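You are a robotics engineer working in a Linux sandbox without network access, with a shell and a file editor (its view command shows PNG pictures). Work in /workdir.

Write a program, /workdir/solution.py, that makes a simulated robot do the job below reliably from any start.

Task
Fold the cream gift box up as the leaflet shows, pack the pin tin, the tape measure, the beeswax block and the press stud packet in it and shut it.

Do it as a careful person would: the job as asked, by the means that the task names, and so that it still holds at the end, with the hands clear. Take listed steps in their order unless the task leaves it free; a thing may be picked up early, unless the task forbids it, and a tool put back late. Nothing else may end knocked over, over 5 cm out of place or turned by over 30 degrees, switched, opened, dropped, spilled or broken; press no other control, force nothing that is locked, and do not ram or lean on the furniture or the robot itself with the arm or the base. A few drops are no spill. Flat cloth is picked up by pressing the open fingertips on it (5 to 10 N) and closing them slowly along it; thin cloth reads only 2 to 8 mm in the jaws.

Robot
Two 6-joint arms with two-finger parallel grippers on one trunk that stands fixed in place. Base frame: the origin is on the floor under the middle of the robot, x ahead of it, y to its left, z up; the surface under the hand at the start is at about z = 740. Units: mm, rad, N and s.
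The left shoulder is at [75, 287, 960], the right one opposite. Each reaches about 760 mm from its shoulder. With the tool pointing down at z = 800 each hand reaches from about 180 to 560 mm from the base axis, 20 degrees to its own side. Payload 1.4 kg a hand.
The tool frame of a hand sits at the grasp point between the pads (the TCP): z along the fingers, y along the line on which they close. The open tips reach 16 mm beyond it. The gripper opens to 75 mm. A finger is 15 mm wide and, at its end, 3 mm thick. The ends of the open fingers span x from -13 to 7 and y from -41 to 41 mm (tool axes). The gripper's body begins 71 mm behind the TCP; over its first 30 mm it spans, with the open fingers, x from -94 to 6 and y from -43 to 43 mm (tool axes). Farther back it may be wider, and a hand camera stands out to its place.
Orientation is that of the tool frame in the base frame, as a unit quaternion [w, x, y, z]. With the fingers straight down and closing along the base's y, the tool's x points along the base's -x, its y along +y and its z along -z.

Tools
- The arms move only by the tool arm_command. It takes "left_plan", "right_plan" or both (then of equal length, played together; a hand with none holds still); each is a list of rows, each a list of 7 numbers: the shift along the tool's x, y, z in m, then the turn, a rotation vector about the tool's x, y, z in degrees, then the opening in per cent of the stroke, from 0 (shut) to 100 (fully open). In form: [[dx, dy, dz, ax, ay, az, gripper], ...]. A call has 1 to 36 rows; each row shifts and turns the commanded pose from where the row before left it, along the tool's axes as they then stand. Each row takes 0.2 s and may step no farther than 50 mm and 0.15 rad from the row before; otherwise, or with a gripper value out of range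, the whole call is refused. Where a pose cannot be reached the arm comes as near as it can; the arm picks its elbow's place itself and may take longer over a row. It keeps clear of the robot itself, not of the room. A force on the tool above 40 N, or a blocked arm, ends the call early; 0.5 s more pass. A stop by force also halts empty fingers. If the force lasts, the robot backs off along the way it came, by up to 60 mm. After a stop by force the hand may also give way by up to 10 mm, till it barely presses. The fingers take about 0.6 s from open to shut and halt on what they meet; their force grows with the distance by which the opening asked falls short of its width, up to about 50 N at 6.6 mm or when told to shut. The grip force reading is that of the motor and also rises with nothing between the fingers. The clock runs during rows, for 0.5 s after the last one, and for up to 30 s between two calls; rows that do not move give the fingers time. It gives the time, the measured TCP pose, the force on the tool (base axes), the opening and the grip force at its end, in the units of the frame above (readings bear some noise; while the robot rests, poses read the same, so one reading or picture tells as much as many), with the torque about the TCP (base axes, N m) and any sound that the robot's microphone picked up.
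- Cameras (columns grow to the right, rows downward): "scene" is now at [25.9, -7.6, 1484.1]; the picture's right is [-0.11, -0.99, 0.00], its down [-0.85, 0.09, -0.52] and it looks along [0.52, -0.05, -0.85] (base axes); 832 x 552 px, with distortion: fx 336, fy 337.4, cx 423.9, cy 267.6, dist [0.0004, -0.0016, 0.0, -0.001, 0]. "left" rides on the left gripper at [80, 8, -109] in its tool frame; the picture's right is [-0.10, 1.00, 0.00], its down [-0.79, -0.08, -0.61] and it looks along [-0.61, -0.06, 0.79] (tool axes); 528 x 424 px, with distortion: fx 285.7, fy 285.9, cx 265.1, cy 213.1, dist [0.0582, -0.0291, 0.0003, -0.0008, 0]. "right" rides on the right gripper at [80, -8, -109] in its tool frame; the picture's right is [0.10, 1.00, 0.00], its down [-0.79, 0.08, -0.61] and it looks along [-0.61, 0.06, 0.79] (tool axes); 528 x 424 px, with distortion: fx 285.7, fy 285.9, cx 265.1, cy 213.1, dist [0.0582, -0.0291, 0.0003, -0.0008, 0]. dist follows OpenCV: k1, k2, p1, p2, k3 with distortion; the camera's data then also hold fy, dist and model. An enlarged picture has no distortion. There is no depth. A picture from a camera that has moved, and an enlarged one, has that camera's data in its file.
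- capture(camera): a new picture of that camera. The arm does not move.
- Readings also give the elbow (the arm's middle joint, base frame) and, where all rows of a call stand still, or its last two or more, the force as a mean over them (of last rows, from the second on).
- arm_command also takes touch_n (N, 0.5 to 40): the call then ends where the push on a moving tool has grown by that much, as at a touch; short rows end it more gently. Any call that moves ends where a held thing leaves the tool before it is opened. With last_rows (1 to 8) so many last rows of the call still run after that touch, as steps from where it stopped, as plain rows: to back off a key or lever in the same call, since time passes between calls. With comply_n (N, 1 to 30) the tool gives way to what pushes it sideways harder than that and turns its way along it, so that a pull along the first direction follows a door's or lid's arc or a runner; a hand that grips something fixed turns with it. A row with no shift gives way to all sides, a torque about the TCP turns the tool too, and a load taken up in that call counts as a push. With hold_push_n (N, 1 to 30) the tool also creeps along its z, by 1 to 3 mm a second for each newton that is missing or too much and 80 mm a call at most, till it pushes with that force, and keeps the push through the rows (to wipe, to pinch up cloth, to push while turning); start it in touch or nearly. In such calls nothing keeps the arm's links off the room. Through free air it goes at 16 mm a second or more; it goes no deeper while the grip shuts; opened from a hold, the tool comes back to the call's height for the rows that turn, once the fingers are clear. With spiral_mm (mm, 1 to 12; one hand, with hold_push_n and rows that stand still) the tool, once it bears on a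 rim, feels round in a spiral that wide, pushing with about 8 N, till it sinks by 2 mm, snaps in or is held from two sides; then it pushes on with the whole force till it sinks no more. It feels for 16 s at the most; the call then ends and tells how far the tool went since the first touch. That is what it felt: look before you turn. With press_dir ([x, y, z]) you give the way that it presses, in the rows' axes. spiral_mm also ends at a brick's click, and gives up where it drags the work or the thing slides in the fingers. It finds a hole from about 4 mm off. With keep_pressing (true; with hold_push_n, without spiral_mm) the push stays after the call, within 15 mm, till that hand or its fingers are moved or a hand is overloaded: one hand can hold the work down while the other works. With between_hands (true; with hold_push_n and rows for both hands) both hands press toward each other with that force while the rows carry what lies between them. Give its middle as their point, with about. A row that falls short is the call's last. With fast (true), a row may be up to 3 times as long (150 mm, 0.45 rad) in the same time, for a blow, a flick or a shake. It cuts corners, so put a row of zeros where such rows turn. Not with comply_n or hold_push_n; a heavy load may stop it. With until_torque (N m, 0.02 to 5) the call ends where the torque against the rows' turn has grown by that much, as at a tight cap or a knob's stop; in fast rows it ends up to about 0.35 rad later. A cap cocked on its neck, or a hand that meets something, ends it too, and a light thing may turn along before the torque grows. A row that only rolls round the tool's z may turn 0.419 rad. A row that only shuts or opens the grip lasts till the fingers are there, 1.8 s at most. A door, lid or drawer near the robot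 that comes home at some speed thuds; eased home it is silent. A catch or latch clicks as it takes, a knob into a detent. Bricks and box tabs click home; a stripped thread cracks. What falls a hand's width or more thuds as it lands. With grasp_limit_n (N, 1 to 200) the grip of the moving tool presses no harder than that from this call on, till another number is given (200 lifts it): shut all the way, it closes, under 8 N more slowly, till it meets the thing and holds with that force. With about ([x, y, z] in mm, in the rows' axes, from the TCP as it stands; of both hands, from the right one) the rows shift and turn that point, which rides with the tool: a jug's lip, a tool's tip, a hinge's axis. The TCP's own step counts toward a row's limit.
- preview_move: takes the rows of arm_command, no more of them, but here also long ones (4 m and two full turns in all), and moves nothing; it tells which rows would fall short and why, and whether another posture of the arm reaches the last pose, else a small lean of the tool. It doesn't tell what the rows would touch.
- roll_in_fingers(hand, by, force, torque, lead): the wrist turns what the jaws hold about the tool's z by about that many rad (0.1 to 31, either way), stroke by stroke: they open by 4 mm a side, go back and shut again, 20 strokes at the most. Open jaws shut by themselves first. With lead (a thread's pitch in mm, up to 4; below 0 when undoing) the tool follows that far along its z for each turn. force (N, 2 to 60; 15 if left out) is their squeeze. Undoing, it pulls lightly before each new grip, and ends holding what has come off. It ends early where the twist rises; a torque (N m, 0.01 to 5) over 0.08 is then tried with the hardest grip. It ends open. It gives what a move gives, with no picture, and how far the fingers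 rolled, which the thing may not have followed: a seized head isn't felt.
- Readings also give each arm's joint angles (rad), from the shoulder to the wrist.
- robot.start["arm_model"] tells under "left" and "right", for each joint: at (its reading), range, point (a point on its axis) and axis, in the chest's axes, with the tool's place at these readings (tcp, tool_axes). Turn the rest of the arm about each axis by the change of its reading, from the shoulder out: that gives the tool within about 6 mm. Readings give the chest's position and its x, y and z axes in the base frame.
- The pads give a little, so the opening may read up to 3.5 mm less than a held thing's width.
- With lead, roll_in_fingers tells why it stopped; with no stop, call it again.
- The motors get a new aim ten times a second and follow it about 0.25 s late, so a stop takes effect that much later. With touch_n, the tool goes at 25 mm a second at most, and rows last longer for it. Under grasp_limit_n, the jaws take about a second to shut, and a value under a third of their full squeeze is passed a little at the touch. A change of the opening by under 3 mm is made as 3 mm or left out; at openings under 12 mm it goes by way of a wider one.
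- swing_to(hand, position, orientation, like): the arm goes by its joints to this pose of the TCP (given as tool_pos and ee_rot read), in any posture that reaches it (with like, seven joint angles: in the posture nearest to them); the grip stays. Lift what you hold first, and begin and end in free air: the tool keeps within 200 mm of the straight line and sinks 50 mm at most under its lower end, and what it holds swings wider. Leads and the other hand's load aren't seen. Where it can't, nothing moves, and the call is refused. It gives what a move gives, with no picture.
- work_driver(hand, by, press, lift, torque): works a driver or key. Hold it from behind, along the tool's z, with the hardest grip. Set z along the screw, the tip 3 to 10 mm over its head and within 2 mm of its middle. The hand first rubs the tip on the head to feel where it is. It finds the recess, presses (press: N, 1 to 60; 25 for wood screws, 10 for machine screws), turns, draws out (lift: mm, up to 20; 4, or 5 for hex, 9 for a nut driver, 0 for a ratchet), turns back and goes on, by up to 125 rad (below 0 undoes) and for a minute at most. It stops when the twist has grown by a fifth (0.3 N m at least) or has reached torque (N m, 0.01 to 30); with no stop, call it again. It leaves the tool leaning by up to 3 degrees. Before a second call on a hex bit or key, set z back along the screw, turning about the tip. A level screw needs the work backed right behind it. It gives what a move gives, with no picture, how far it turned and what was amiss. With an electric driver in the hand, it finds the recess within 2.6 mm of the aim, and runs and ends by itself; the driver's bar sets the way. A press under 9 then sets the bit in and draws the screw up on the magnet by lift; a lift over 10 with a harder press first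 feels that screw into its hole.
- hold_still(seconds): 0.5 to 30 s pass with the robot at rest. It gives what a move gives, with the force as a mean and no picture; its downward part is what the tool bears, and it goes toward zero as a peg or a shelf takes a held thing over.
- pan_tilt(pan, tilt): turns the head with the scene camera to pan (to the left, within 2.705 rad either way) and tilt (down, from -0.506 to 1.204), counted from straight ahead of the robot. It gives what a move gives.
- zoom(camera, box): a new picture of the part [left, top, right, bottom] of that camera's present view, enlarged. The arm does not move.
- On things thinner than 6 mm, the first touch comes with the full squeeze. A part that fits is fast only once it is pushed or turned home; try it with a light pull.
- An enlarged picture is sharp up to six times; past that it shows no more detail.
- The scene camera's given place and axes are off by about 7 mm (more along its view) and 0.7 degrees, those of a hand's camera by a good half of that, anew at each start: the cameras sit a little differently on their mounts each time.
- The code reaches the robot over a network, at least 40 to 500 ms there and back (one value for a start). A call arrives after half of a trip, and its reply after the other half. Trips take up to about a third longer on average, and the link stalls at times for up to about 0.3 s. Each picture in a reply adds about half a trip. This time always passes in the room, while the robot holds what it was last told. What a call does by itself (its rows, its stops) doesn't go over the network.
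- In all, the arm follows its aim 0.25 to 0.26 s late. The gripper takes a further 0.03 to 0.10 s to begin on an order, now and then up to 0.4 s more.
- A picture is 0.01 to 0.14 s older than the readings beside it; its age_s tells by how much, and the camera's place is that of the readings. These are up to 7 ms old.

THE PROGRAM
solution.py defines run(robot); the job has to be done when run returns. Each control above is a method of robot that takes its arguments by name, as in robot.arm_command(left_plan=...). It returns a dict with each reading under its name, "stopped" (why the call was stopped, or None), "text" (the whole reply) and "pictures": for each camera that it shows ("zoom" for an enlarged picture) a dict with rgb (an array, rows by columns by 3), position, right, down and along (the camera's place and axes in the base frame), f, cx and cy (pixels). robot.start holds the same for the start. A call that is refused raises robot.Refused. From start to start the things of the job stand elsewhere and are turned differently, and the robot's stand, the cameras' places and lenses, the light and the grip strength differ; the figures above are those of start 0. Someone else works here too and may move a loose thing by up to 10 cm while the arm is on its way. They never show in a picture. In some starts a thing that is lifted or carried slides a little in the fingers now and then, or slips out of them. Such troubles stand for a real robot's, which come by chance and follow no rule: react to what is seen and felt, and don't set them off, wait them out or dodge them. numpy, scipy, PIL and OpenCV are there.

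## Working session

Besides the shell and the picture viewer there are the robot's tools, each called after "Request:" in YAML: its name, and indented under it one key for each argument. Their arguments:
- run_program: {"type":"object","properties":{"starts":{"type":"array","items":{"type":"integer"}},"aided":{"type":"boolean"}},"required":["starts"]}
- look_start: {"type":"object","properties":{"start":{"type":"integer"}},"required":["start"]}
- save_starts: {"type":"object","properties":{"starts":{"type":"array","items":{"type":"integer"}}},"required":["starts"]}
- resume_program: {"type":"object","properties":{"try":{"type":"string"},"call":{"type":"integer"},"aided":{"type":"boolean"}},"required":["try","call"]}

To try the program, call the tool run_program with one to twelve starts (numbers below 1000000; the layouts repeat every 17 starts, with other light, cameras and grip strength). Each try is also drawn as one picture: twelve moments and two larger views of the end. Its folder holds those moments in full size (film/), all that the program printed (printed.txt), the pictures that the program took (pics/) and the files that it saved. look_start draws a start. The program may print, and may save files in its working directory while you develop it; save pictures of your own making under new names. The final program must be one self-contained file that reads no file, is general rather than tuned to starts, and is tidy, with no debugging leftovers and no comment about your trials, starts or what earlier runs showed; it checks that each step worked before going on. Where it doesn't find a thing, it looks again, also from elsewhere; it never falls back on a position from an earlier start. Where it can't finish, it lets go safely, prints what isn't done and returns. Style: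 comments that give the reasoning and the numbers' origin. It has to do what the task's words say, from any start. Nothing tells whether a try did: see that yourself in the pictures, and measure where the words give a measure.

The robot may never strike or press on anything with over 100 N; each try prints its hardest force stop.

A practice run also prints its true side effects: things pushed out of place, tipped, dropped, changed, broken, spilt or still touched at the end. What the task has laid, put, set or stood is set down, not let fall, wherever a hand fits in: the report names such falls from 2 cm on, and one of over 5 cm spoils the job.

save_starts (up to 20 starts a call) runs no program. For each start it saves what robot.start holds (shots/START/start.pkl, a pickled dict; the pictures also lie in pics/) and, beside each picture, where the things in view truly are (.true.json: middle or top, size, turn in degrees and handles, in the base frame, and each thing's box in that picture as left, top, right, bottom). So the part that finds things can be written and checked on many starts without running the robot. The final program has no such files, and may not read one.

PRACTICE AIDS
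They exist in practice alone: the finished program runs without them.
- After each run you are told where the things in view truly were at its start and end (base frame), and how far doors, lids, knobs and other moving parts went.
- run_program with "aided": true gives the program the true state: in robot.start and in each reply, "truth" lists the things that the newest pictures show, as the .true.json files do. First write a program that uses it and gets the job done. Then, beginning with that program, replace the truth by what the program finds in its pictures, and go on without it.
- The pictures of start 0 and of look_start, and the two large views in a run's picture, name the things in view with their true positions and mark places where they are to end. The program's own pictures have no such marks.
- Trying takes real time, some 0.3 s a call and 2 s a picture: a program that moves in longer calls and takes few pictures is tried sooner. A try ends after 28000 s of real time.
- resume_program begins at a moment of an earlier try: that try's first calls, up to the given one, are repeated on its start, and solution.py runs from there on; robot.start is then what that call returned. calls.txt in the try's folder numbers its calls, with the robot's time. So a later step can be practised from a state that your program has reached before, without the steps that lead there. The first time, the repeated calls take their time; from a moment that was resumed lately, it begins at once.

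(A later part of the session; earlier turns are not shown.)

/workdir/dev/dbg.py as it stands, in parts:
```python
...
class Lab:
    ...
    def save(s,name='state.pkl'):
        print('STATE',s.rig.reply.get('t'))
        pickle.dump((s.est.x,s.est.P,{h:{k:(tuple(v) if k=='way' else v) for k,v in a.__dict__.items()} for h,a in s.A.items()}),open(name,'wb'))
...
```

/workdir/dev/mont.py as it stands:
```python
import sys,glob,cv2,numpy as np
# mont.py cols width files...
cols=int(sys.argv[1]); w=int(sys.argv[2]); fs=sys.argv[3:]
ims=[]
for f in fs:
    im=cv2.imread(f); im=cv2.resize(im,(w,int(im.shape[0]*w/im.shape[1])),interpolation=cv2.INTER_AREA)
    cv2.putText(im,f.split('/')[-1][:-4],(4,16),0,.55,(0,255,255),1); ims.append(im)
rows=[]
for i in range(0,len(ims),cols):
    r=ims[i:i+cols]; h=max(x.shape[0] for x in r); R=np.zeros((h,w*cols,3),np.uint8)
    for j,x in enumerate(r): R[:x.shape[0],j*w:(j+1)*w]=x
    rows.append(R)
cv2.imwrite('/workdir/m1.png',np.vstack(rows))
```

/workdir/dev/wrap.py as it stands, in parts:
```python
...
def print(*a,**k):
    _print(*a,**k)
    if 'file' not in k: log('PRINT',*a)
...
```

```bash
cd /workdir; cat dev/p1_base.py
```

```text
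"""Fold the cream gift box as its leaflet shows, pack the four sewing things in it and shut it.

The box is modelled as stiff panels joined by creases. One filter holds the box's place, its creases' angles and
the robot's own errors, and is fed with the card's outline in the pictures; every fold is judged by a look at it,
and made again if it has not held. Card springs back, so each crease is bent well past the angle that it is to keep.

The arms are soft and have no force sensor. Way points therefore carry the force that the fingertips are to exert,
which becomes a lead of the command through the joints' stiffness, and a contact is told by how far the tips lag.

Units: mm, N, s, and degrees unless rad is stated. The box's sizes are measured on the flat blank; stiffness,
friction, spring-back and tints are measured properties of this robot and this card.
"""
import re
from collections import namedtuple
from functools import partial

import cv2
import numpy as np
from scipy.spatial.transform import Rotation

Y, Z = np.eye(3)[1:]
SIDES = ("left", "right")
DOWN = np.diag([-1.0, 1.0, -1.0])       # fingers straight down, camera toward the robot
TIP = np.array([0.0, 0.0, 16.0])        # middle of the fingers' ends in the tool frame
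TABLE_Z = 740.0
TRUNK = np.array([150.0, 845.0])        # x and z of the front top edge of the robot's stand


class Trouble(Exception):
    """A step did not work and could not be put right."""


def unit(v):
    return np.asarray(v, float) / np.linalg.norm(v)


def turn(vector):
    """Rotation matrix of a rotation vector in rad."""
    return cv2.Rodrigues(np.asarray(vector, float))[0]


def rot(axis, degrees):
    return turn(unit(axis) * np.radians(degrees))


def rotvec(matrix):
    return Rotation.from_matrix(matrix).as_rotvec()


def from_quat(q):
    return Rotation.from_quat([q[1], q[2], q[3], q[0]]).as_matrix()


def cs(degrees):
    return np.array([np.cos(np.radians(degrees)), np.sin(np.radians(degrees))])


def bearing(vector):
    return np.degrees(np.arctan2(vector[1], vector[0]))


def heading(degrees):
    return np.r_[cs(degrees), 0.0]


def tool(yaw, lean=0.0, toward=None):
    """Fingers down with their slanted side facing `yaw`, then leant so that the tips lead to `toward`."""
    return rot(np.cross(heading(yaw if toward is None else toward), Z), lean) @ rot(Z, yaw) @ DOWN


# ---------------------------------------------------------------- arms

# A way point: where the fingertips truly go, the opening in mm and the force that they exert there.
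Way = namedtuple("Way", "p R grip push", defaults=(None, None, None))

JOINTS = [0, 1, 3, 4, 5, 6]             # the third of the seven listed joints is fixed
# Dry friction keeps each joint this far (rad) behind its command, and the gears have this much play.
DEAD_BAND = np.array([0.007, 0.022, 0.016, 0.014, 0.012, 0.012])
SAG = np.array([0.0, 0.0, -0.006, 0.001, 0.0, 0.0])     # the same from the forearm's weight, whichever way it goes
BACKLASH = np.array([0.003, 0.001, 0.0008, 0.001, 0.0025, 0.001])
STIFFNESS = np.array([80.0, 80.0, 80.0, 10.0, 10.0, 10.0])      # N m / rad


class Arm:
    """Kinematics of one arm, and the command that its joints hold."""

    def __init__(self, start, side):
        model = start["arm_model"][side]
        chest = np.array(start["chest position"])
        self.side = side
        self.q0 = np.array(model["at"])[JOINTS]
        self.limits = np.array(model["range"])[JOINTS]
        self.points = np.array(model["point"])[JOINTS] + chest
        self.axes = np.array([unit(a) for a in np.array(model["axis"])[JOINTS]])
        self.R0 = Rotation.from_matrix(np.array(model["tool_axes"]).T).as_matrix()
        self.tip0 = np.array(model["tcp"]) + chest + self.R0 @ TIP
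        self.offset = np.zeros(6)       # true joint angles less the read ones, found from pictures
        self.lead = SAG + [-DEAD_BAND, DEAD_BAND]       # command less reading, going down and going up
        self.berth = 32.0       # of the hand camera's middle from the stand: its half size and a margin
        self.grip = start[side + "_width"]
        self.read(start)
        self.reset()

    def read(self, reply):
        q = np.array(reply[self.side + "_joint angles"])[JOINTS]
        # The tool's place is given more finely than the angles, so it refines them.
        p, R, J, _ = self.fk(q)
        miss = np.array(reply[self.side + "_tool_pos"]) + R @ TIP - p
        self.q = q + J[:3].T @ np.linalg.solve(J[:3] @ J[:3].T + 1e4 * np.eye(3), miss)
        self.width = reply[self.side + "_width"]
        self.force = np.array(reply[self.side + "_contact_force"])

    def reset(self):
        """Take the measured pose as the commanded one, as the robot does after a stop."""
        self.command = self.q.copy()
        self.relax()

    def relax(self):
        """Aim at where the arm stands, so that it bears on nothing."""
        self.aim = self.q.copy()        # the reading that is wanted, plus what the push adds
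        self.drag = np.zeros(6)         # -1 .. 1: the way in which each joint last went
        self.way = Way(*self.pose(), self.grip, np.zeros(3))

    def fk(self, q):
        """Fingertips' place, tool axes, Jacobian and joint places."""
        R, t, points, axes = np.eye(3), np.zeros(3), [], []
        for point, axis, angle in zip(self.points, self.axes, q - self.q0):
            points.append(R @ point + t)
            axes.append(R @ axis)
            step = turn(axis * angle)
            t = t + R @ (point - step @ point)
            R = R @ step
        p, points, axes = R @ self.tip0 + t, np.array(points), np.array(axes)
        return p, R @ self.R0, np.vstack([np.cross(axes, p - points).T, axes.T]), points

    def ik(self, p, R, q):
        """Joint angles for a pose, from q on, or None."""
        weight = np.array([1, 1, 1, 200, 200, 200.0])
        for _ in range(40):
            p1, R1, J, _ = self.fk(q)
            miss = np.r_[p - p1, cv2.Rodrigues(R @ R1.T)[0].ravel()] * weight
            if np.abs(miss).max() < 0.02:
                return q
            J = J * weight[:, None]
            step = np.linalg.solve(J.T @ J + 25 * np.eye(6), J.T @ miss)
            q = q + step * min(1.0, 0.4 / np.abs(step).max())
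        return None

    def true_q(self, offset=None):
        return self.q + (self.offset if offset is None else offset) - BACKLASH * self.drag

    def pose(self):
        """Where the fingertips truly are."""
        return self.fk(self.true_q())[:2]

    def miss(self):
        return np.linalg.norm(self.pose()[0] - self.way.p)

    def leeway(self, q):
        """How far, in rad, true joint angles are from the nearest end of a range."""
        return np.minimum(q - self.offset - self.limits[:, 0], self.limits[:, 1] - q + self.offset).min()

    def can(self, way):
        """Whether a pose is in reach, elbow up, with the hand camera clear of the trunk and the shoulder."""
        q = self.ik(way.p, way.R, self.aim + self.offset)
        if q is None or q[2] < 0.6:
            return False
        camera = way.p + way.R @ (np.array([86.0, 0.0, -116.0]) - TIP)
        return (self.leeway(q) > 0.08 and np.linalg.norm(np.maximum(camera[[0, 2]] - TRUNK, 0)) > self.berth
                and np.linalg.norm((camera - self.points[0])[:2]) > 90)

    def gets_through(self, ways):
        """How many of these way points, taken in turn, the joints' ranges allow."""
        q = self.aim + self.offset
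        for count, way in enumerate(ways):
            q = self.ik(way.p, way.R, q)
            if q is None or self.leeway(q) < 0.03:
                return count
        return len(ways)

    def radial(self, p):
        """Heading and distance of a place from the shoulder."""
        d = p[:2] - self.points[0][:2]
        return bearing(d), np.linalg.norm(d)

    def give(self, direction):
        """The tips' yield, mm per N, under a force along a direction."""
        J = self.fk(self.q)[2][:3]
        return J @ (J / STIFFNESS).T @ direction / 1000

    def steps(self, ways, speed, spin):
        """The way points cut into rows of at most `speed` mm and `spin` rad."""
        rows, a = [], self.way
        for way in ways:
            b = Way(*(old if new is None else new for old, new in zip(a, way)))
            d = rotvec(a.R.T @ b.R)
            n = int(np.ceil(max(np.linalg.norm(b.p - a.p) / speed, np.linalg.norm(d) / spin,
                                np.linalg.norm(b.push - a.push) / 5.0, 1.0)))
            rows += [Way(a.p + (b.p - a.p) * k, a.R @ turn(d * k), b.grip, a.push + (b.push - a.push) * k)
                     for k in np.arange(1, n + 1) / n]
            a = b
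        return rows

    def commands(self, rows):
        """For each row (command, aim, drag): the command leads the wanted angles by the dead band."""
        out, aim, drag, q = [], self.aim, self.drag, self.aim + self.offset
        for way in rows:
            q = self.ik(way.p, way.R, q)
            if q is None:
                raise Trouble(f"the {self.side} hand cannot reach {np.round(way.p)}")
            new = q - self.offset + self.fk(q)[2][:3].T @ way.push / 1000 / STIFFNESS
            drag = np.clip(drag + (new - aim) / 0.002, -1, 1)
            aim = new
            lead = np.abs(drag) * np.where(drag > 0, self.lead[1], self.lead[0])
            command = aim + lead + BACKLASH * drag
            if np.any(command < self.limits[:, 0]) or np.any(command > self.limits[:, 1]):
                raise Trouble(f"the {self.side} arm would pass a joint's end at {np.round(way.p)}")
            out.append((command, aim, drag))
        return out

    def row(self, q_from, q_to, grip):
        (p0, R0), (p1, R1) = self.fk(q_from)[:2], self.fk(q_to)[:2]
        shift = R0.T @ (p1 - R1 @ TIP - p0 + R0 @ TIP) / 1000
        opening = np.clip(grip / 0.75, 0, 100)
        return [float(x) for x in (*shift, *np.degrees(rotvec(R0.T @ R1)), opening)]


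def row_share(row):
    """A row's size as a share of the largest allowed one (50 mm, 0.15 rad, less a margin)."""
    return max(np.linalg.norm(row[:3]) / 0.048, np.linalg.norm(row[3:6]) / 8.3)


class Rig:
    """Moves both hands along way points."""

    def __init__(self, robot):
        self.robot = robot
        self.arms = {side: Arm(robot.start, side) for side in SIDES}
        self.clicks = 0

    def note(self, reply):
        self.clicks += str(reply.get("heard")).count("click")
        for arm in self.arms.values():
            arm.read(reply)
        return reply

    def move(self, speed=30.0, spin=0.12, rest=1, squeeze=None, settle=False, **ways):
        """Go along the way points, `speed` mm and `spin` rad a row at most, and stand for `rest` rows."""
        tracks = {side: self.arms[side].steps(w, speed, spin) for side, w in ways.items()}
        count = max(map(len, tracks.values())) + rest
        tracks = {side: t + t[-1:] * (count - len(t)) for side, t in tracks.items()}
        arms = {side: self.arms[side] for side in tracks}
        plans = {side: arms[side].commands(t) for side, t in tracks.items()}
        done = 0
        while done < count:
            rows, owners = {side: [] for side in arms}, []
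            for i in range(done, count):
                # Where joints turn round, the command jumps across their dead bands: split such rows.
                parts = int(max(row_share(arm.row(arm.command, plans[s][i][0], 0)) for s, arm in arms.items())) + 1
                if len(owners) + parts > 36:
                    break
                owners += [i] * parts
                for side, arm in arms.items():
                    qs = np.linspace(arm.command, plans[side][i][0], parts + 1)
                    rows[side] += [arm.row(a, b, tracks[side][i].grip) for a, b in zip(qs, qs[1:])]
                    arm.command, arm.aim, arm.drag = plans[side][i]
                    arm.way, arm.grip = tracks[side][i], tracks[side][i].grip
            limit, squeeze = {"grasp_limit_n": squeeze} if squeeze else {}, None
            reply = self.note(self.robot.arm_command(**{side + "_plan": r for side, r in rows.items()}, **limit))
            stop, done = reply["stopped"] or "", owners[-1] + 1
            short = re.search(r".*(out of reach|would meet).*", reply["text"])
            if "left the tool" in stop:
                # Card that is only steered between the fingers ends calls this way too: carry on.
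                # Any stop sets both arms' commands back, so the other arm has to be told again too.
                for side, arm in self.arms.items():
                    if side not in arms:
                        arms[side], tracks[side] = arm, [arm.way] * count
                        plans[side] = [(arm.command, arm.aim, arm.drag)] * count
                    arm.command = arm.q.copy()
                row = re.search(r"row (\d+)", stop)
                done = min(owners[min(int(row[1]), len(owners)) - 1 if row else -1] + 1, count - 1)
            elif stop or short:
                for arm in self.arms.values() if stop else arms.values():
                    arm.reset()
                    arm.berth += 4 * (arm.side in arms and "robot's body" in reply["text"])     # for the next attempt
                raise Trouble(stop or short[0])
        if settle:
            self.settle(*ways)

    def wait(self, seconds):
        self.note(self.robot.hold_still(seconds=seconds))

    def let_go(self, side, opening):
        """Take the load off the arm first, so that it does not spring away when the jaws open."""
        self.arms[side].relax()
        self.move(rest=0, **{side: [Way(None)]})
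        self.move(rest=3, squeeze=200, **{side: [Way(None, grip=opening)]})

    def settle(self, *sides, within=1.5):
        """In free air: learn the dead bands from what is left over, till the tips are where they should be."""
        arms = [self.arms[side] for side in sides]
        leads, shifts = {arm: arm.lead.copy() for arm in arms}, dict.fromkeys(arms, 0.0)
        for _ in range(3):
            late = [arm for arm in arms if arm.miss() > within]
            if not late:
                return
            for arm in late:
                left_over = arm.aim - (arm.q - BACKLASH * arm.drag)
                if np.any(np.abs(left_over) > 2 * DEAD_BAND + 0.01):
                    # Too much for friction: the robot's command is not where it was thought to be.
                    arm.command, shifts[arm] = arm.command - left_over, shifts[arm] + left_over
                    continue
                for j in np.flatnonzero(np.abs(left_over) > 0.001):
                    if abs(arm.drag[j]) == 1:
                        k = int(arm.drag[j] > 0)
                        arm.lead[k, j] += 0.4 * left_over[j]
                    if left_over[j] * arm.drag[j] > 0 or abs(left_over[j]) > 0.003:
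                        arm.drag[j] = np.sign(left_over[j])
                arm.lead = SAG + np.clip(arm.lead - SAG, *(np.outer(k, DEAD_BAND) for k in ([-1.6, 0.5], [-0.5, 1.6])))
            self.move(rest=1, **{arm.side: [Way(None)] for arm in late})
        for arm in arms:
            if arm.miss() > 11:     # it was not in free air, so what was learnt is wrong
                arm.lead, arm.command = leads[arm], arm.command + shifts[arm]
                raise Trouble(f"the {arm.side} hand is held up by something")
```

```bash
cd /workdir; cat dev/pic.py; ls runs/079_start3416/pics | tr '\n' ' '; echo; ls runs/079_start3416; python3 dev/pic.py 079_start3416 3 560 596 607 609 611 613 615
```

```text
#!/usr/bin/env python3
"""pic.py RUN cols width call... : montage of the pictures taken at or just after these calls"""
import sys,glob,os,subprocess
run=(glob.glob(f'/workdir/runs/{sys.argv[1]}')+glob.glob(f'/workdir/runs/{sys.argv[1]}_*'))[0]
fs=[f for f in sorted(glob.glob(run+'/pics/*.png'),key=lambda f:int(os.path.basename(f).split('_')[0])) if not os.path.basename(f).startswith('000')]
ns=[int(l.split()[0]) for l in open(run+'/calls.txt') if l.split()[-1] in('zoom','capture')]
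m=dict(zip(ns[::-1],fs[::-1])); out=[]
for c in map(int,sys.argv[4:]):
    n=min([k for k in m if k>=c] or [max(m)]); out.append(m[n]); print(n,os.path.basename(m[n]),end='; ')
subprocess.run(['python3','/workdir/dev/mont.py',sys.argv[2],sys.argv[3],*out])
000_left.json 000_left.png 000_right.json 000_right.png 000_scene.json 000_scene.png 005_scene.json 005_scene.png 006_zoom.json 006_zoom.png 010_right.json 010_right.png 012_right.json 012_right.png 015_right.json 015_right.png 017_right.json 017_right.png 022_left.json 022_left.png 027_left.json 027_left.png 030_left.json 030_left.png 032_left.json 032_left.png 035_zoom.json 035_zoom.png 036_zoom.json 036_zoom.png 042_left.json 042_left.png 066_zoom.json 066_zoom.png 069_zoom.json 069_zoom.png 087_zoom.json 087_zoom.png 094_zoom.json 094_zoom.png 097_zoom.json 097_zoom.png 100_zoom.json 100_zoom.png 103_zoom.json 103_zoom.png 111_zoom.json 111_zoom.png 114_zoom.json 114_zoom.png 116_zoom.json 116_zoom.png 120_zoom.json 120_zoom.png 123_right.json 123_right.png 126_right.json 126_right.png 128_right.json 128_right.png 130_right.json 130_right.png 134_left.json 134_left.png 137_left.json 137_left.png 140_left.json 140_left.png 142_left.json 142_left.png 144_zoom.json 144_zoom.png 147_zoom.json 147_zoom.png 154_zoom.json 154_zoom.png 190_zoom.json 190_zoom.png 209_zoom.json 209_zoom.png 213_zoom.json 213_zoom.png 215_zoom.json 215_zoom.png 220_zoom.json 220_zoom.png 256_zoom.json 256_zoom.png 282_zoom.json 282_zoom.png 285_zoom.json 285_zoom.png 287_zoom.json 287_zoom.png 292_zoom.json 292_zoom.png 314_zoom.json 314_zoom.png 339_zoom.json 339_zoom.png 342_zoom.json 342_zoom.png 344_zoom.json 344_zoom.png 350_zoom.json 350_zoom.png 372_zoom.json 372_zoom.png 393_zoom.json 393_zoom.png 417_zoom.json 417_zoom.png 461_zoom.json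 461_zoom.png 463_zoom.json 463_zoom.png 468_zoom.json 468_zoom.png 473_zoom.json 473_zoom.png 490_zoom.json 490_zoom.png 495_zoom.json 495_zoom.png 506_zoom.json 506_zoom.png 511_zoom.json 511_zoom.png 525_zoom.json 525_zoom.png 529_zoom.json 529_zoom.png 541_zoom.json 541_zoom.png 544_zoom.json 544_zoom.png 549_zoom.json 549_zoom.png 550_zoom.json 550_zoom.png 555_left.json 555_left.png 577_zoom.json 577_zoom.png 578_zoom.json 578_zoom.png 582_left.json 582_left.png 600_zoom.json 600_zoom.png 601_zoom.json 601_zoom.png 605_left.json 605_left.png 624_zoom.json 624_zoom.png 625_zoom.json 625_zoom.png 631_left.json 631_left.png 647_zoom.json 647_zoom.png 648_zoom.json 648_zoom.png 650_zoom.json 650_zoom.png 665_zoom.json 665_zoom.png 667_zoom.json 667_zoom.png 669_zoom.json 669_zoom.png 671_zoom.json 671_zoom.png 673_zoom.json 673_zoom.png 681_zoom.json 681_zoom.png 683_zoom.json 683_zoom.png 689_zoom.json 689_zoom.png 694_zoom.json 694_zoom.png 700_zoom.json 700_zoom.png 713_zoom.json 713_zoom.png 715_zoom.json 715_zoom.png 717_zoom.json 717_zoom.png 719_zoom.json 719_zoom.png 721_zoom.json 721_zoom.png 729_zoom.json 729_zoom.png 731_zoom.json 731_zoom.png 736_zoom.json 736_zoom.png 740_zoom.json 740_zoom.png 747_zoom.json 747_zoom.png 757_zoom.json 757_zoom.png 759_zoom.json 759_zoom.png 761_zoom.json 761_zoom.png 763_zoom.json 763_zoom.png 765_zoom.json 765_zoom.png 
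calls.txt
film
film.png
pics
printed.txt
solution.py
607 665_zoom.png; 607 665_zoom.png; 609 667_zoom.png; 611 669_zoom.png; 613 671_zoom.png; 615 673_zoom.png; 
```

View /workdir/m1.png

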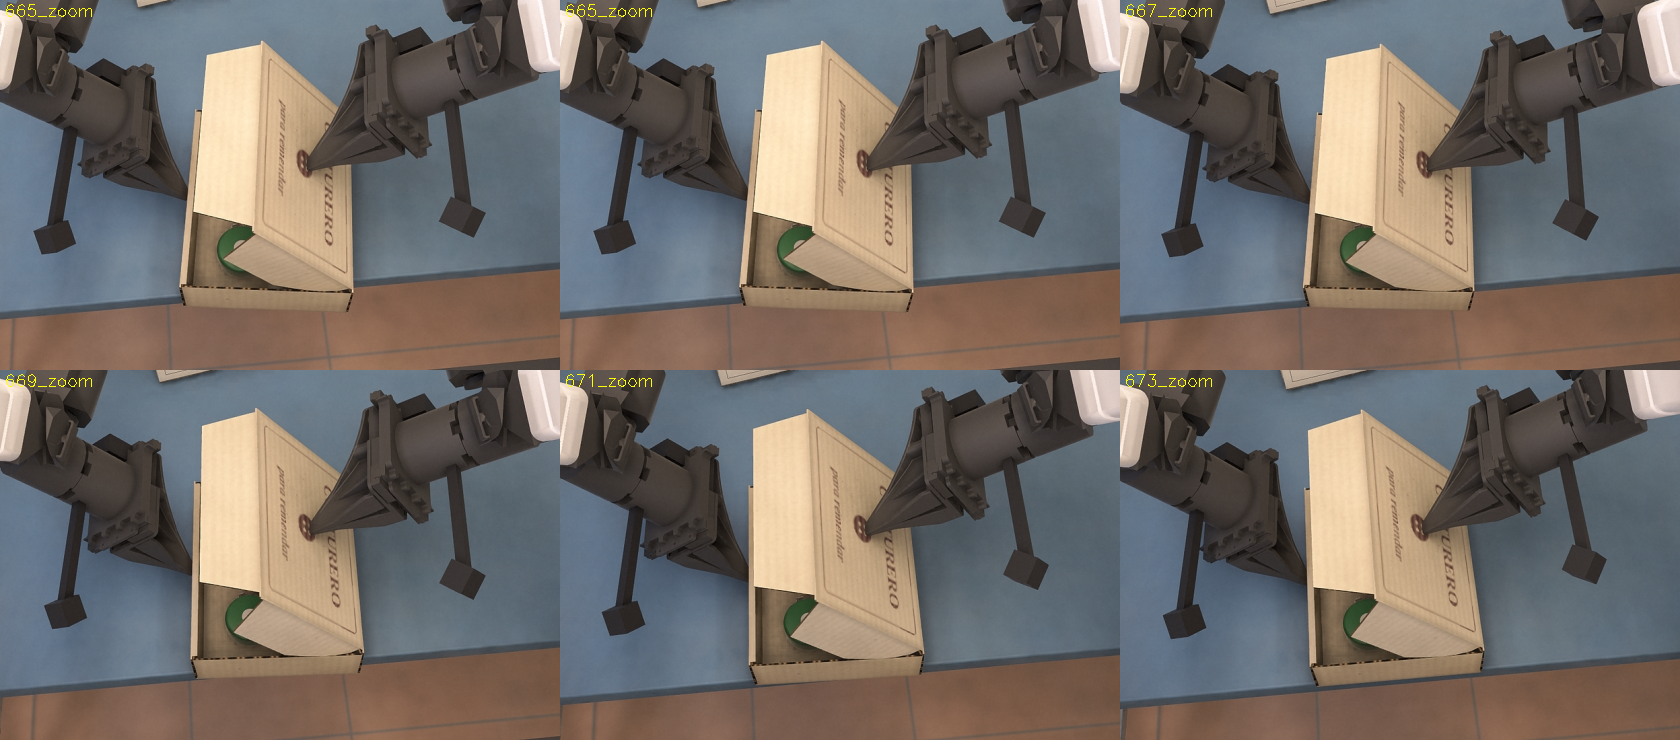

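```bash
cd /workdir; python3 -c "
from PIL import Image
a=Image.open('runs/079_start3416/pics/673_zoom.png'); print(a.size)
b=Image.open('runs/079_start3416/pics/650_zoom.png')
c=Image.open('runs/079_start3416/pics/495_zoom.png')
d=Image.open('runs/079_start3416/pics/490_zoom.png')
w=Image.new('RGB',(1664,1104))
w.paste(a.crop((250,280,600,512)).resize((832,552),Image.LANCZOS),(0,0)); w.paste(b,(832,0)); w.paste(c,(0,552)); w.paste(d,(832,552)); w.save('m1.png')"; grep -n -A3 -B3 . runs/079_start3416/printed.txt | head -30
```

```text
(832, 550)
1:Trying to shut the lid: the lid does not come over
2:Trying to shut the lid: the lid does not come over
3:Trying to shut the lid: the lid does not come over
4:Not done: shut the lid
```

View /workdir/m1.png

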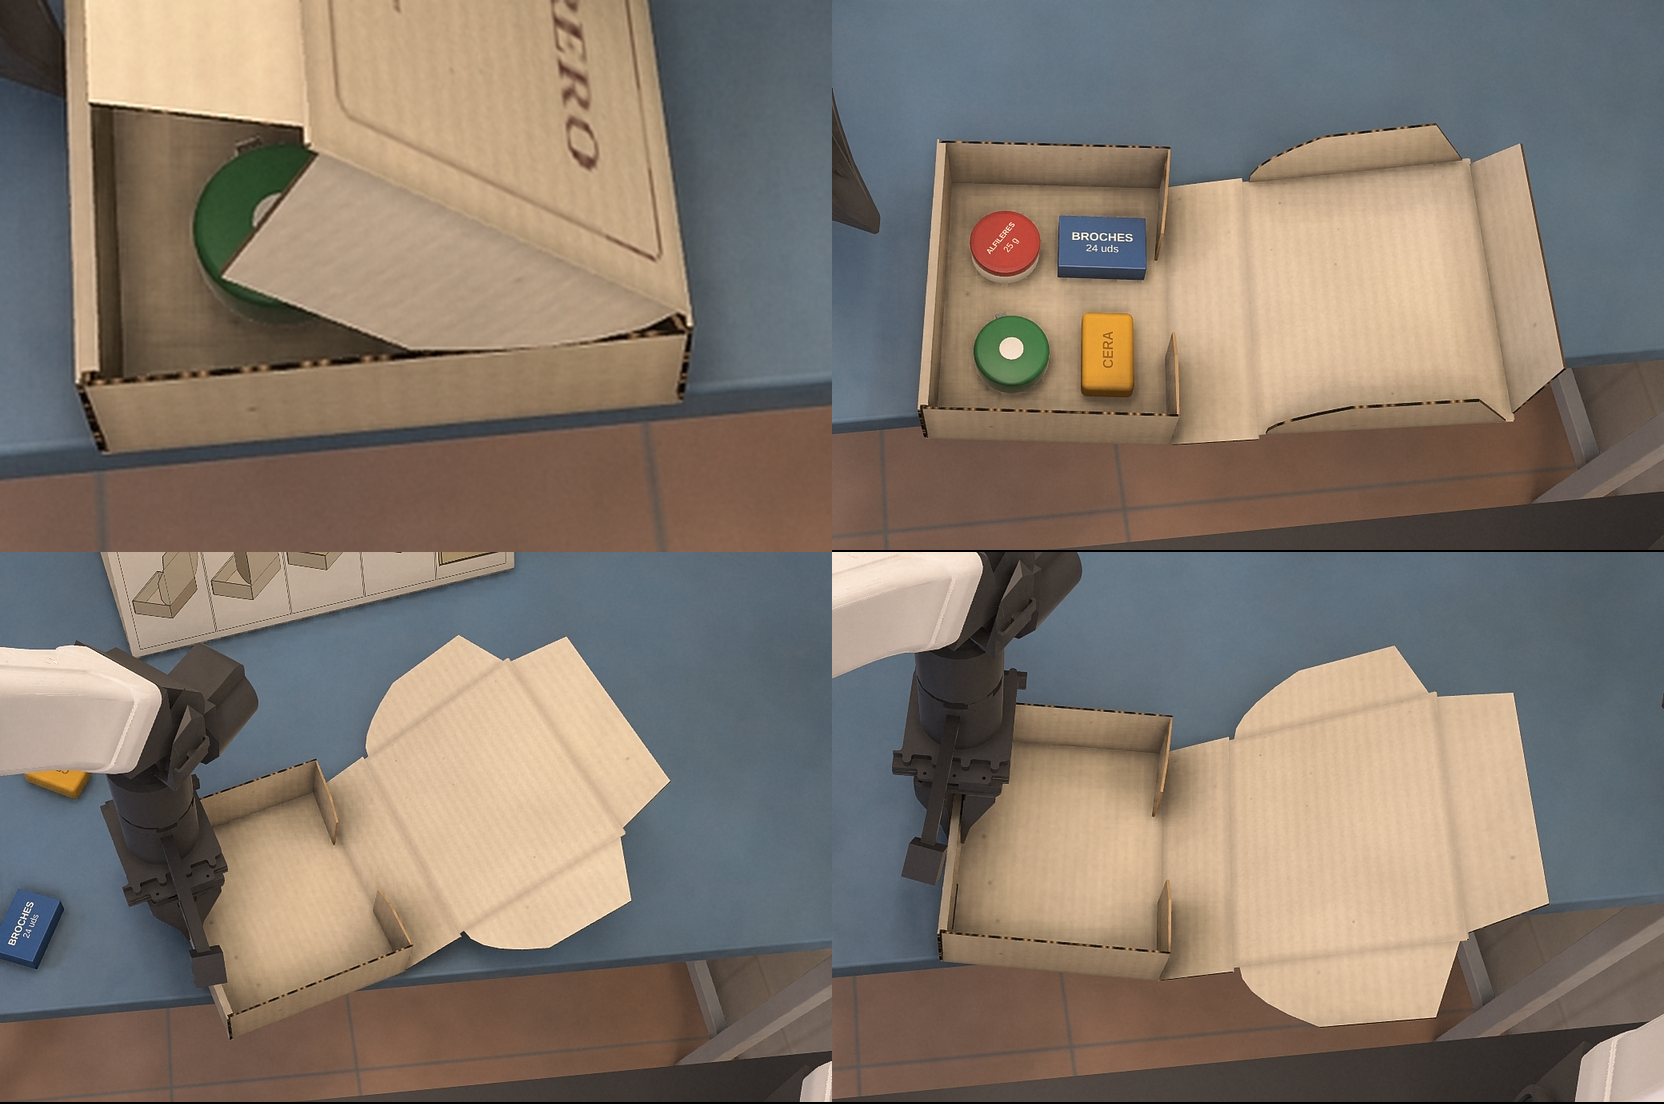

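```bash
cd /workdir; for d in runs/076_start*; do echo "$d: $(grep -E 'LOOK.*(nw|fw):' $d/log.txt | grep -oE '(nw|fw):[-0-9>/]+' | tr '\n' ' ') | $(grep -oE ' (nw|fw)=[0-9]+' $d/log.txt | tr -d '\n' | cut -c1-260)"; done; cat runs/079_start3403/printed.txt runs/079_start3414/printed.txt; grep -c . runs/079_start3403/calls.txt; awk '$NF=="zoom"{printf "%s ",$1}' runs/079_start3403/calls.txt; echo; awk '$NF=="zoom"{printf "%s ",$1}' runs/079_start3414/calls.txt
```

```text
runs/076_start0: nw:91>96/90 nw:96>90/90 nw:90>87/90 nw:87>89/90 nw:89>89/90 nw:89>91/90 nw:91>90/90 nw:90>90/90 nw:90>92/90 nw:92>92/90 nw:92>86/90  |  nw=159 nw=90
runs/076_start1: nw:91>95/88 nw:95>88/88 nw:88>86/88 nw:86>88/88 nw:88>89/88 nw:89>83/88 nw:83>81/88 nw:81>88/88 nw:88>88/88 nw:88>87/88 nw:87>88/88  |  nw=156 nw=88
runs/076_start10: nw:91>100/90 nw:100>91/90 fw:89>89/88 nw:91>93/90 nw:93>96/90 nw:96>95/90 nw:95>89/90 nw:89>92/90 nw:92>92/90 nw:92>91/90 nw:91>92/90 nw:92>92/90 nw:92>92/90 nw:92>76/90 nw:76>74/90 nw:74>70/90 nw:70>72/90 nw:72>72/90  |  nw=157 nw=90 fw=159 fw=88
runs/076_start13:  | 
runs/076_start2: nw:91>96/89 nw:96>90/89 fw:89>94/91 nw:90>94/89 nw:94>96/89 nw:96>87/89 nw:87>90/89 nw:90>91/89 nw:91>91/89 nw:91>89/89 nw:89>89/89 nw:89>89/89 nw:89>89/89 nw:89>89/89 nw:89>88/89 nw:88>88/89 nw:88>87/89 nw:87>87/89  |  nw=158 nw=89 fw=1 fw=160 fw=91
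runs/076_start4: nw:91>90/90 nw:90>88/90 nw:88>89/90 fw:0>-1/0 nw:89>90/90 nw:90>89/90 nw:89>88/90 nw:88>88/90 fw:89>89/88 nw:88>90/90 nw:90>93/90 nw:93>94/90 nw:94>94/90 nw:94>92/90 nw:92>94/90 nw:94>93/90 nw:93>93/90 nw:93>92/90 nw:92>93/90 nw:93>93/90 nw:93>92/90 nw:92>77/90 nw:77>71/90 nw:71>71/90  |  nw=160 nw=90 fw=1 fw=159 fw=88
runs/076_start5: nw:91>95/89 nw:95>91/89 fw:89>90/90 nw:91>91/89 nw:91>93/89 nw:93>95/89 nw:95>90/89 nw:90>92/89 nw:92>90/89 nw:90>90/89 nw:90>92/89 nw:92>90/89 nw:90>75/89 nw:75>66/89 nw:66>66/89 nw:66>54/89 nw:54>54/89  |  nw=155 nw=89 fw=157 fw=90
runs/076_start6: nw:91>97/89 nw:97>91/89 fw:89>91/90 nw:91>91/89 nw:91>94/89 nw:94>95/89 nw:95>90/89 nw:90>92/89 nw:92>91/89 nw:91>90/89 nw:90>91/89 nw:91>89/89 nw:89>83/89 nw:83>81/89 nw:81>84/89 nw:84>84/89 nw:84>82/89  |  nw=158 nw=89 fw=1 fw=160 fw=90
runs/076_start7:  | 
runs/076_start8: nw:91>90/90 nw:90>89/90 fw:89>93/90 nw:89>90/90 nw:90>95/90 nw:95>94/90 nw:94>90/90 nw:90>92/90 nw:92>92/90 nw:92>92/90 nw:92>92/90 nw:92>91/90 nw:91>90/90 nw:90>90/90 nw:90>90/90 nw:90>89/90 nw:89>89/90  |  nw=160 nw=90 fw=2 fw=160 fw=90
Trying to fold up the far side wall: the left hand cannot reach [513. -20. 741.]
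Trying to fold up the far side wall: the left hand cannot reach [513.   5. 825.]
Trying to fold up the far side wall: the left hand cannot reach [511. -25. 744.]
Not done: fold up the far side wall; fold in the near back ear; fold in the far back ear; fold in the near front ear; fold in the far front ear; fold up the front wall; roll the inner wall over and lock its tabs; fold up the back wall with the lid; fold in the lid's near wing; fold in the lid's far wing; fold in the lid's flap; set the tray ready for packing; pack the four things; shut the lid
Trying to roll the inner wall over and lock its tabs: the tabs have not clicked into their slots
Trying to roll the inner wall over and lock its tabs: the inner wall does not roll over
Trying to roll the inner wall over and lock its tabs: the inner wall does not roll over
Not done: roll the inner wall over and lock its tabs; fold up the back wall with the lid; fold in the lid's near wing; fold in the lid's far wing; fold in the lid's flap; set the tray ready for packing; pack the four things; shut the lid
638
4 24 25 46 70 94 106 131 133 146 147 150 152 164 167 169 172 193 195 199 230 246 249 251 255 283 311 346 361 363 370 372 375 377 382 410 445 472 479 481 491 496 499 501 506 534 560 595 
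5 27 28 49 72 92 113 115 127 128 131 133 146 152 157 160 182 184 189 220 236 239 241 245 278 302 305 307 314 333 355 358 360 367 389 411 434 501 503 509 549 551 557 
```

View /workdir/runs/079_start3403/film.png

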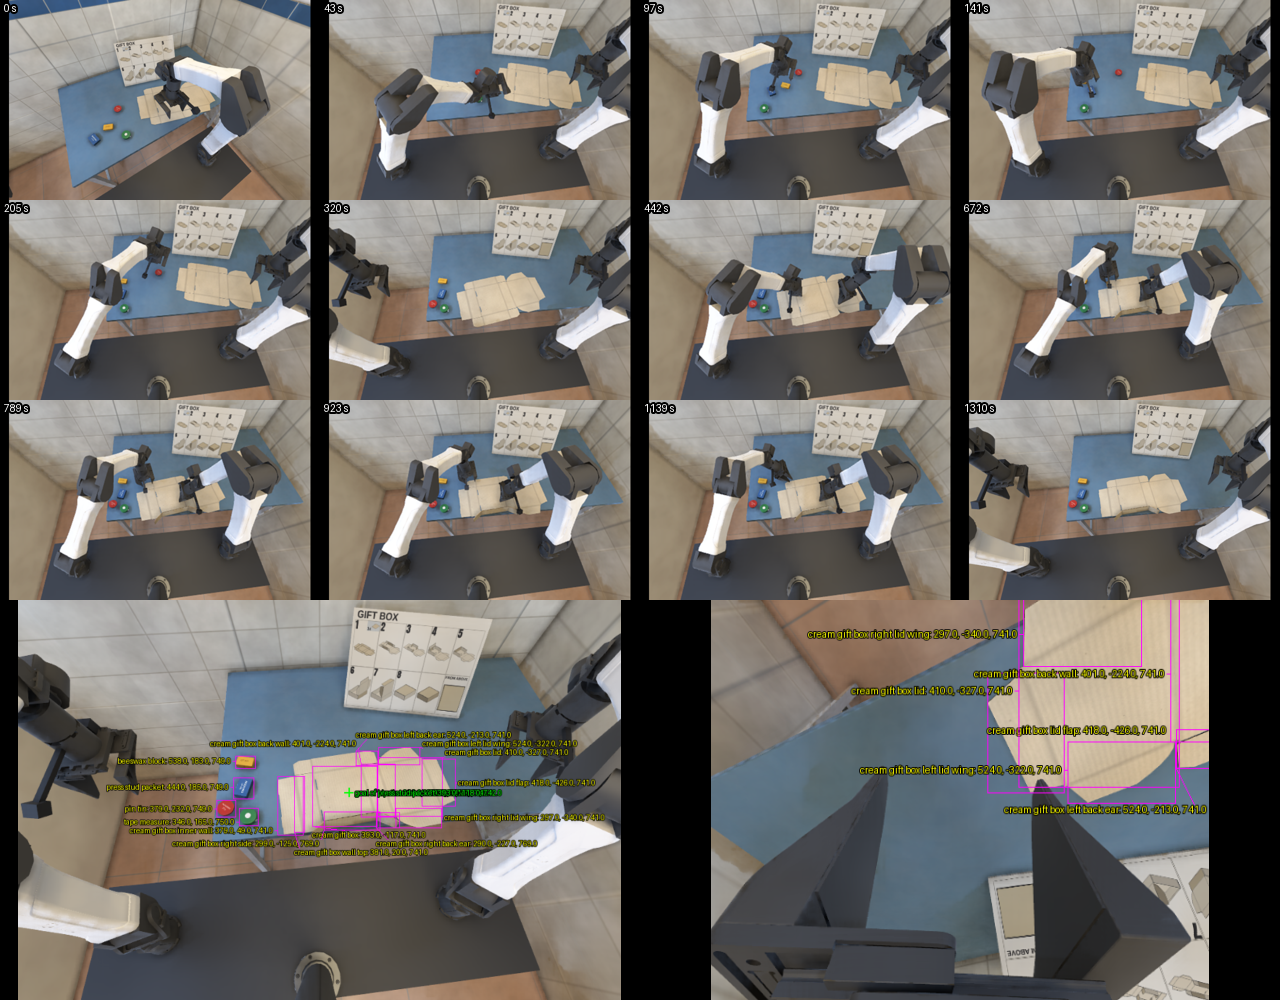

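```bash
cd /workdir; python3 dev/pic.py 079_start3403 3 560 255 283 311 346 363 410 445 534 595; sed -n 255,285p runs/079_start3403/calls.txt | tr '\n' ';'
```

```text
255 297_zoom.png; 283 327_zoom.png; 311 357_zoom.png; 346 394_zoom.png; 363 412_zoom.png; 410 461_zoom.png; 445 497_zoom.png; 534 590_zoom.png; 595 653_zoom.png; 255 521.3 s zoom;256 525.9 s arm_command;257 529.0 s arm_command;258 530.2 s arm_command;259 531.4 s arm_command;260 532.6 s arm_command;261 535.1 s arm_command;262 538.5 s arm_command;263 540.2 s arm_command;264 543.2 s arm_command;265 544.6 s arm_command;266 545.9 s arm_command;267 547.1 s arm_command;268 548.3 s arm_command;269 550.8 s arm_command;270 554.2 s arm_command;271 555.8 s arm_command;272 557.6 s arm_command;273 560.0 s arm_command;274 562.3 s arm_command;275 563.9 s arm_command;276 565.4 s arm_command;277 568.2 s arm_command;278 569.8 s arm_command;279 571.8 s arm_command;280 573.4 s arm_command;281 575.4 s arm_command;282 579.3 s arm_command;283 579.6 s zoom;284 584.8 s arm_command;285 587.9 s arm_command;
```

View /workdir/m1.png

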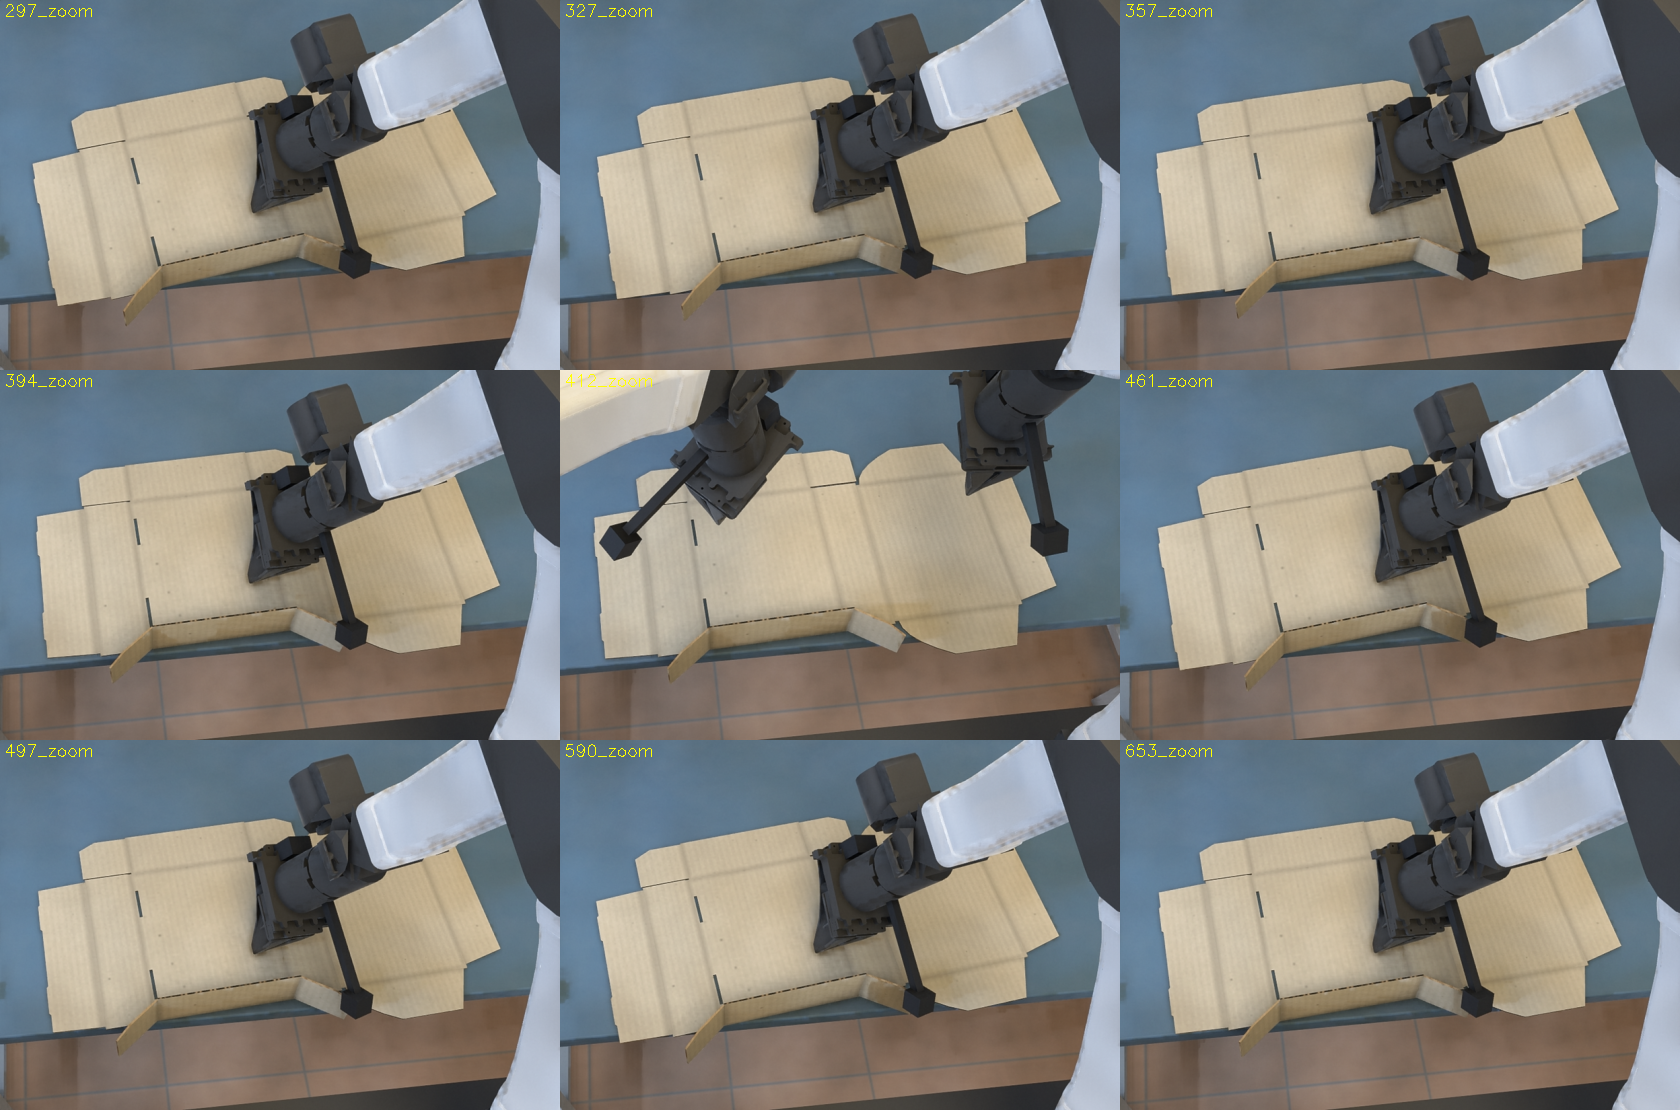

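```bash
cd /workdir; python3 dev/pic.py 079_start3414 3 560 389 411 434 501 509 549; sed -n 434,502p runs/079_start3414/calls.txt | awk '{printf "%s:%s ",$1,$2}'
```

```text
389 439_zoom.png; 411 462_zoom.png; 434 487_zoom.png; 501 556_zoom.png; 509 564_zoom.png; 549 605_zoom.png; 434:882.2 435:887.3 436:889.4 437:890.5 438:891.5 439:897.2 440:898.5 441:899.8 442:901.0 443:902.1 444:903.2 445:904.5 446:905.7 447:906.8 448:907.9 449:909.0 450:911.0 451:912.4 452:914.1 453:915.3 454:916.6 455:918.0 456:919.2 457:920.5 458:921.5 459:923.1 460:925.3 461:928.2 462:929.7 463:931.1 464:933.1 465:934.6 466:935.8 467:937.5 468:939.0 469:941.9 470:943.3 471:944.8 472:946.3 473:947.8 474:948.9 475:950.6 476:952.6 477:955.5 478:957.0 479:958.4 480:959.9 481:961.4 482:962.2 483:963.9 484:966.8 485:969.7 486:971.2 487:972.7 488:974.2 489:975.7 490:976.8 491:978.4 492:980.7 493:981.6 494:983.3 495:984.4 496:986.9 497:988.0 498:991.6 499:993.4 500:997.1 501:997.2 502:1002.5 
```

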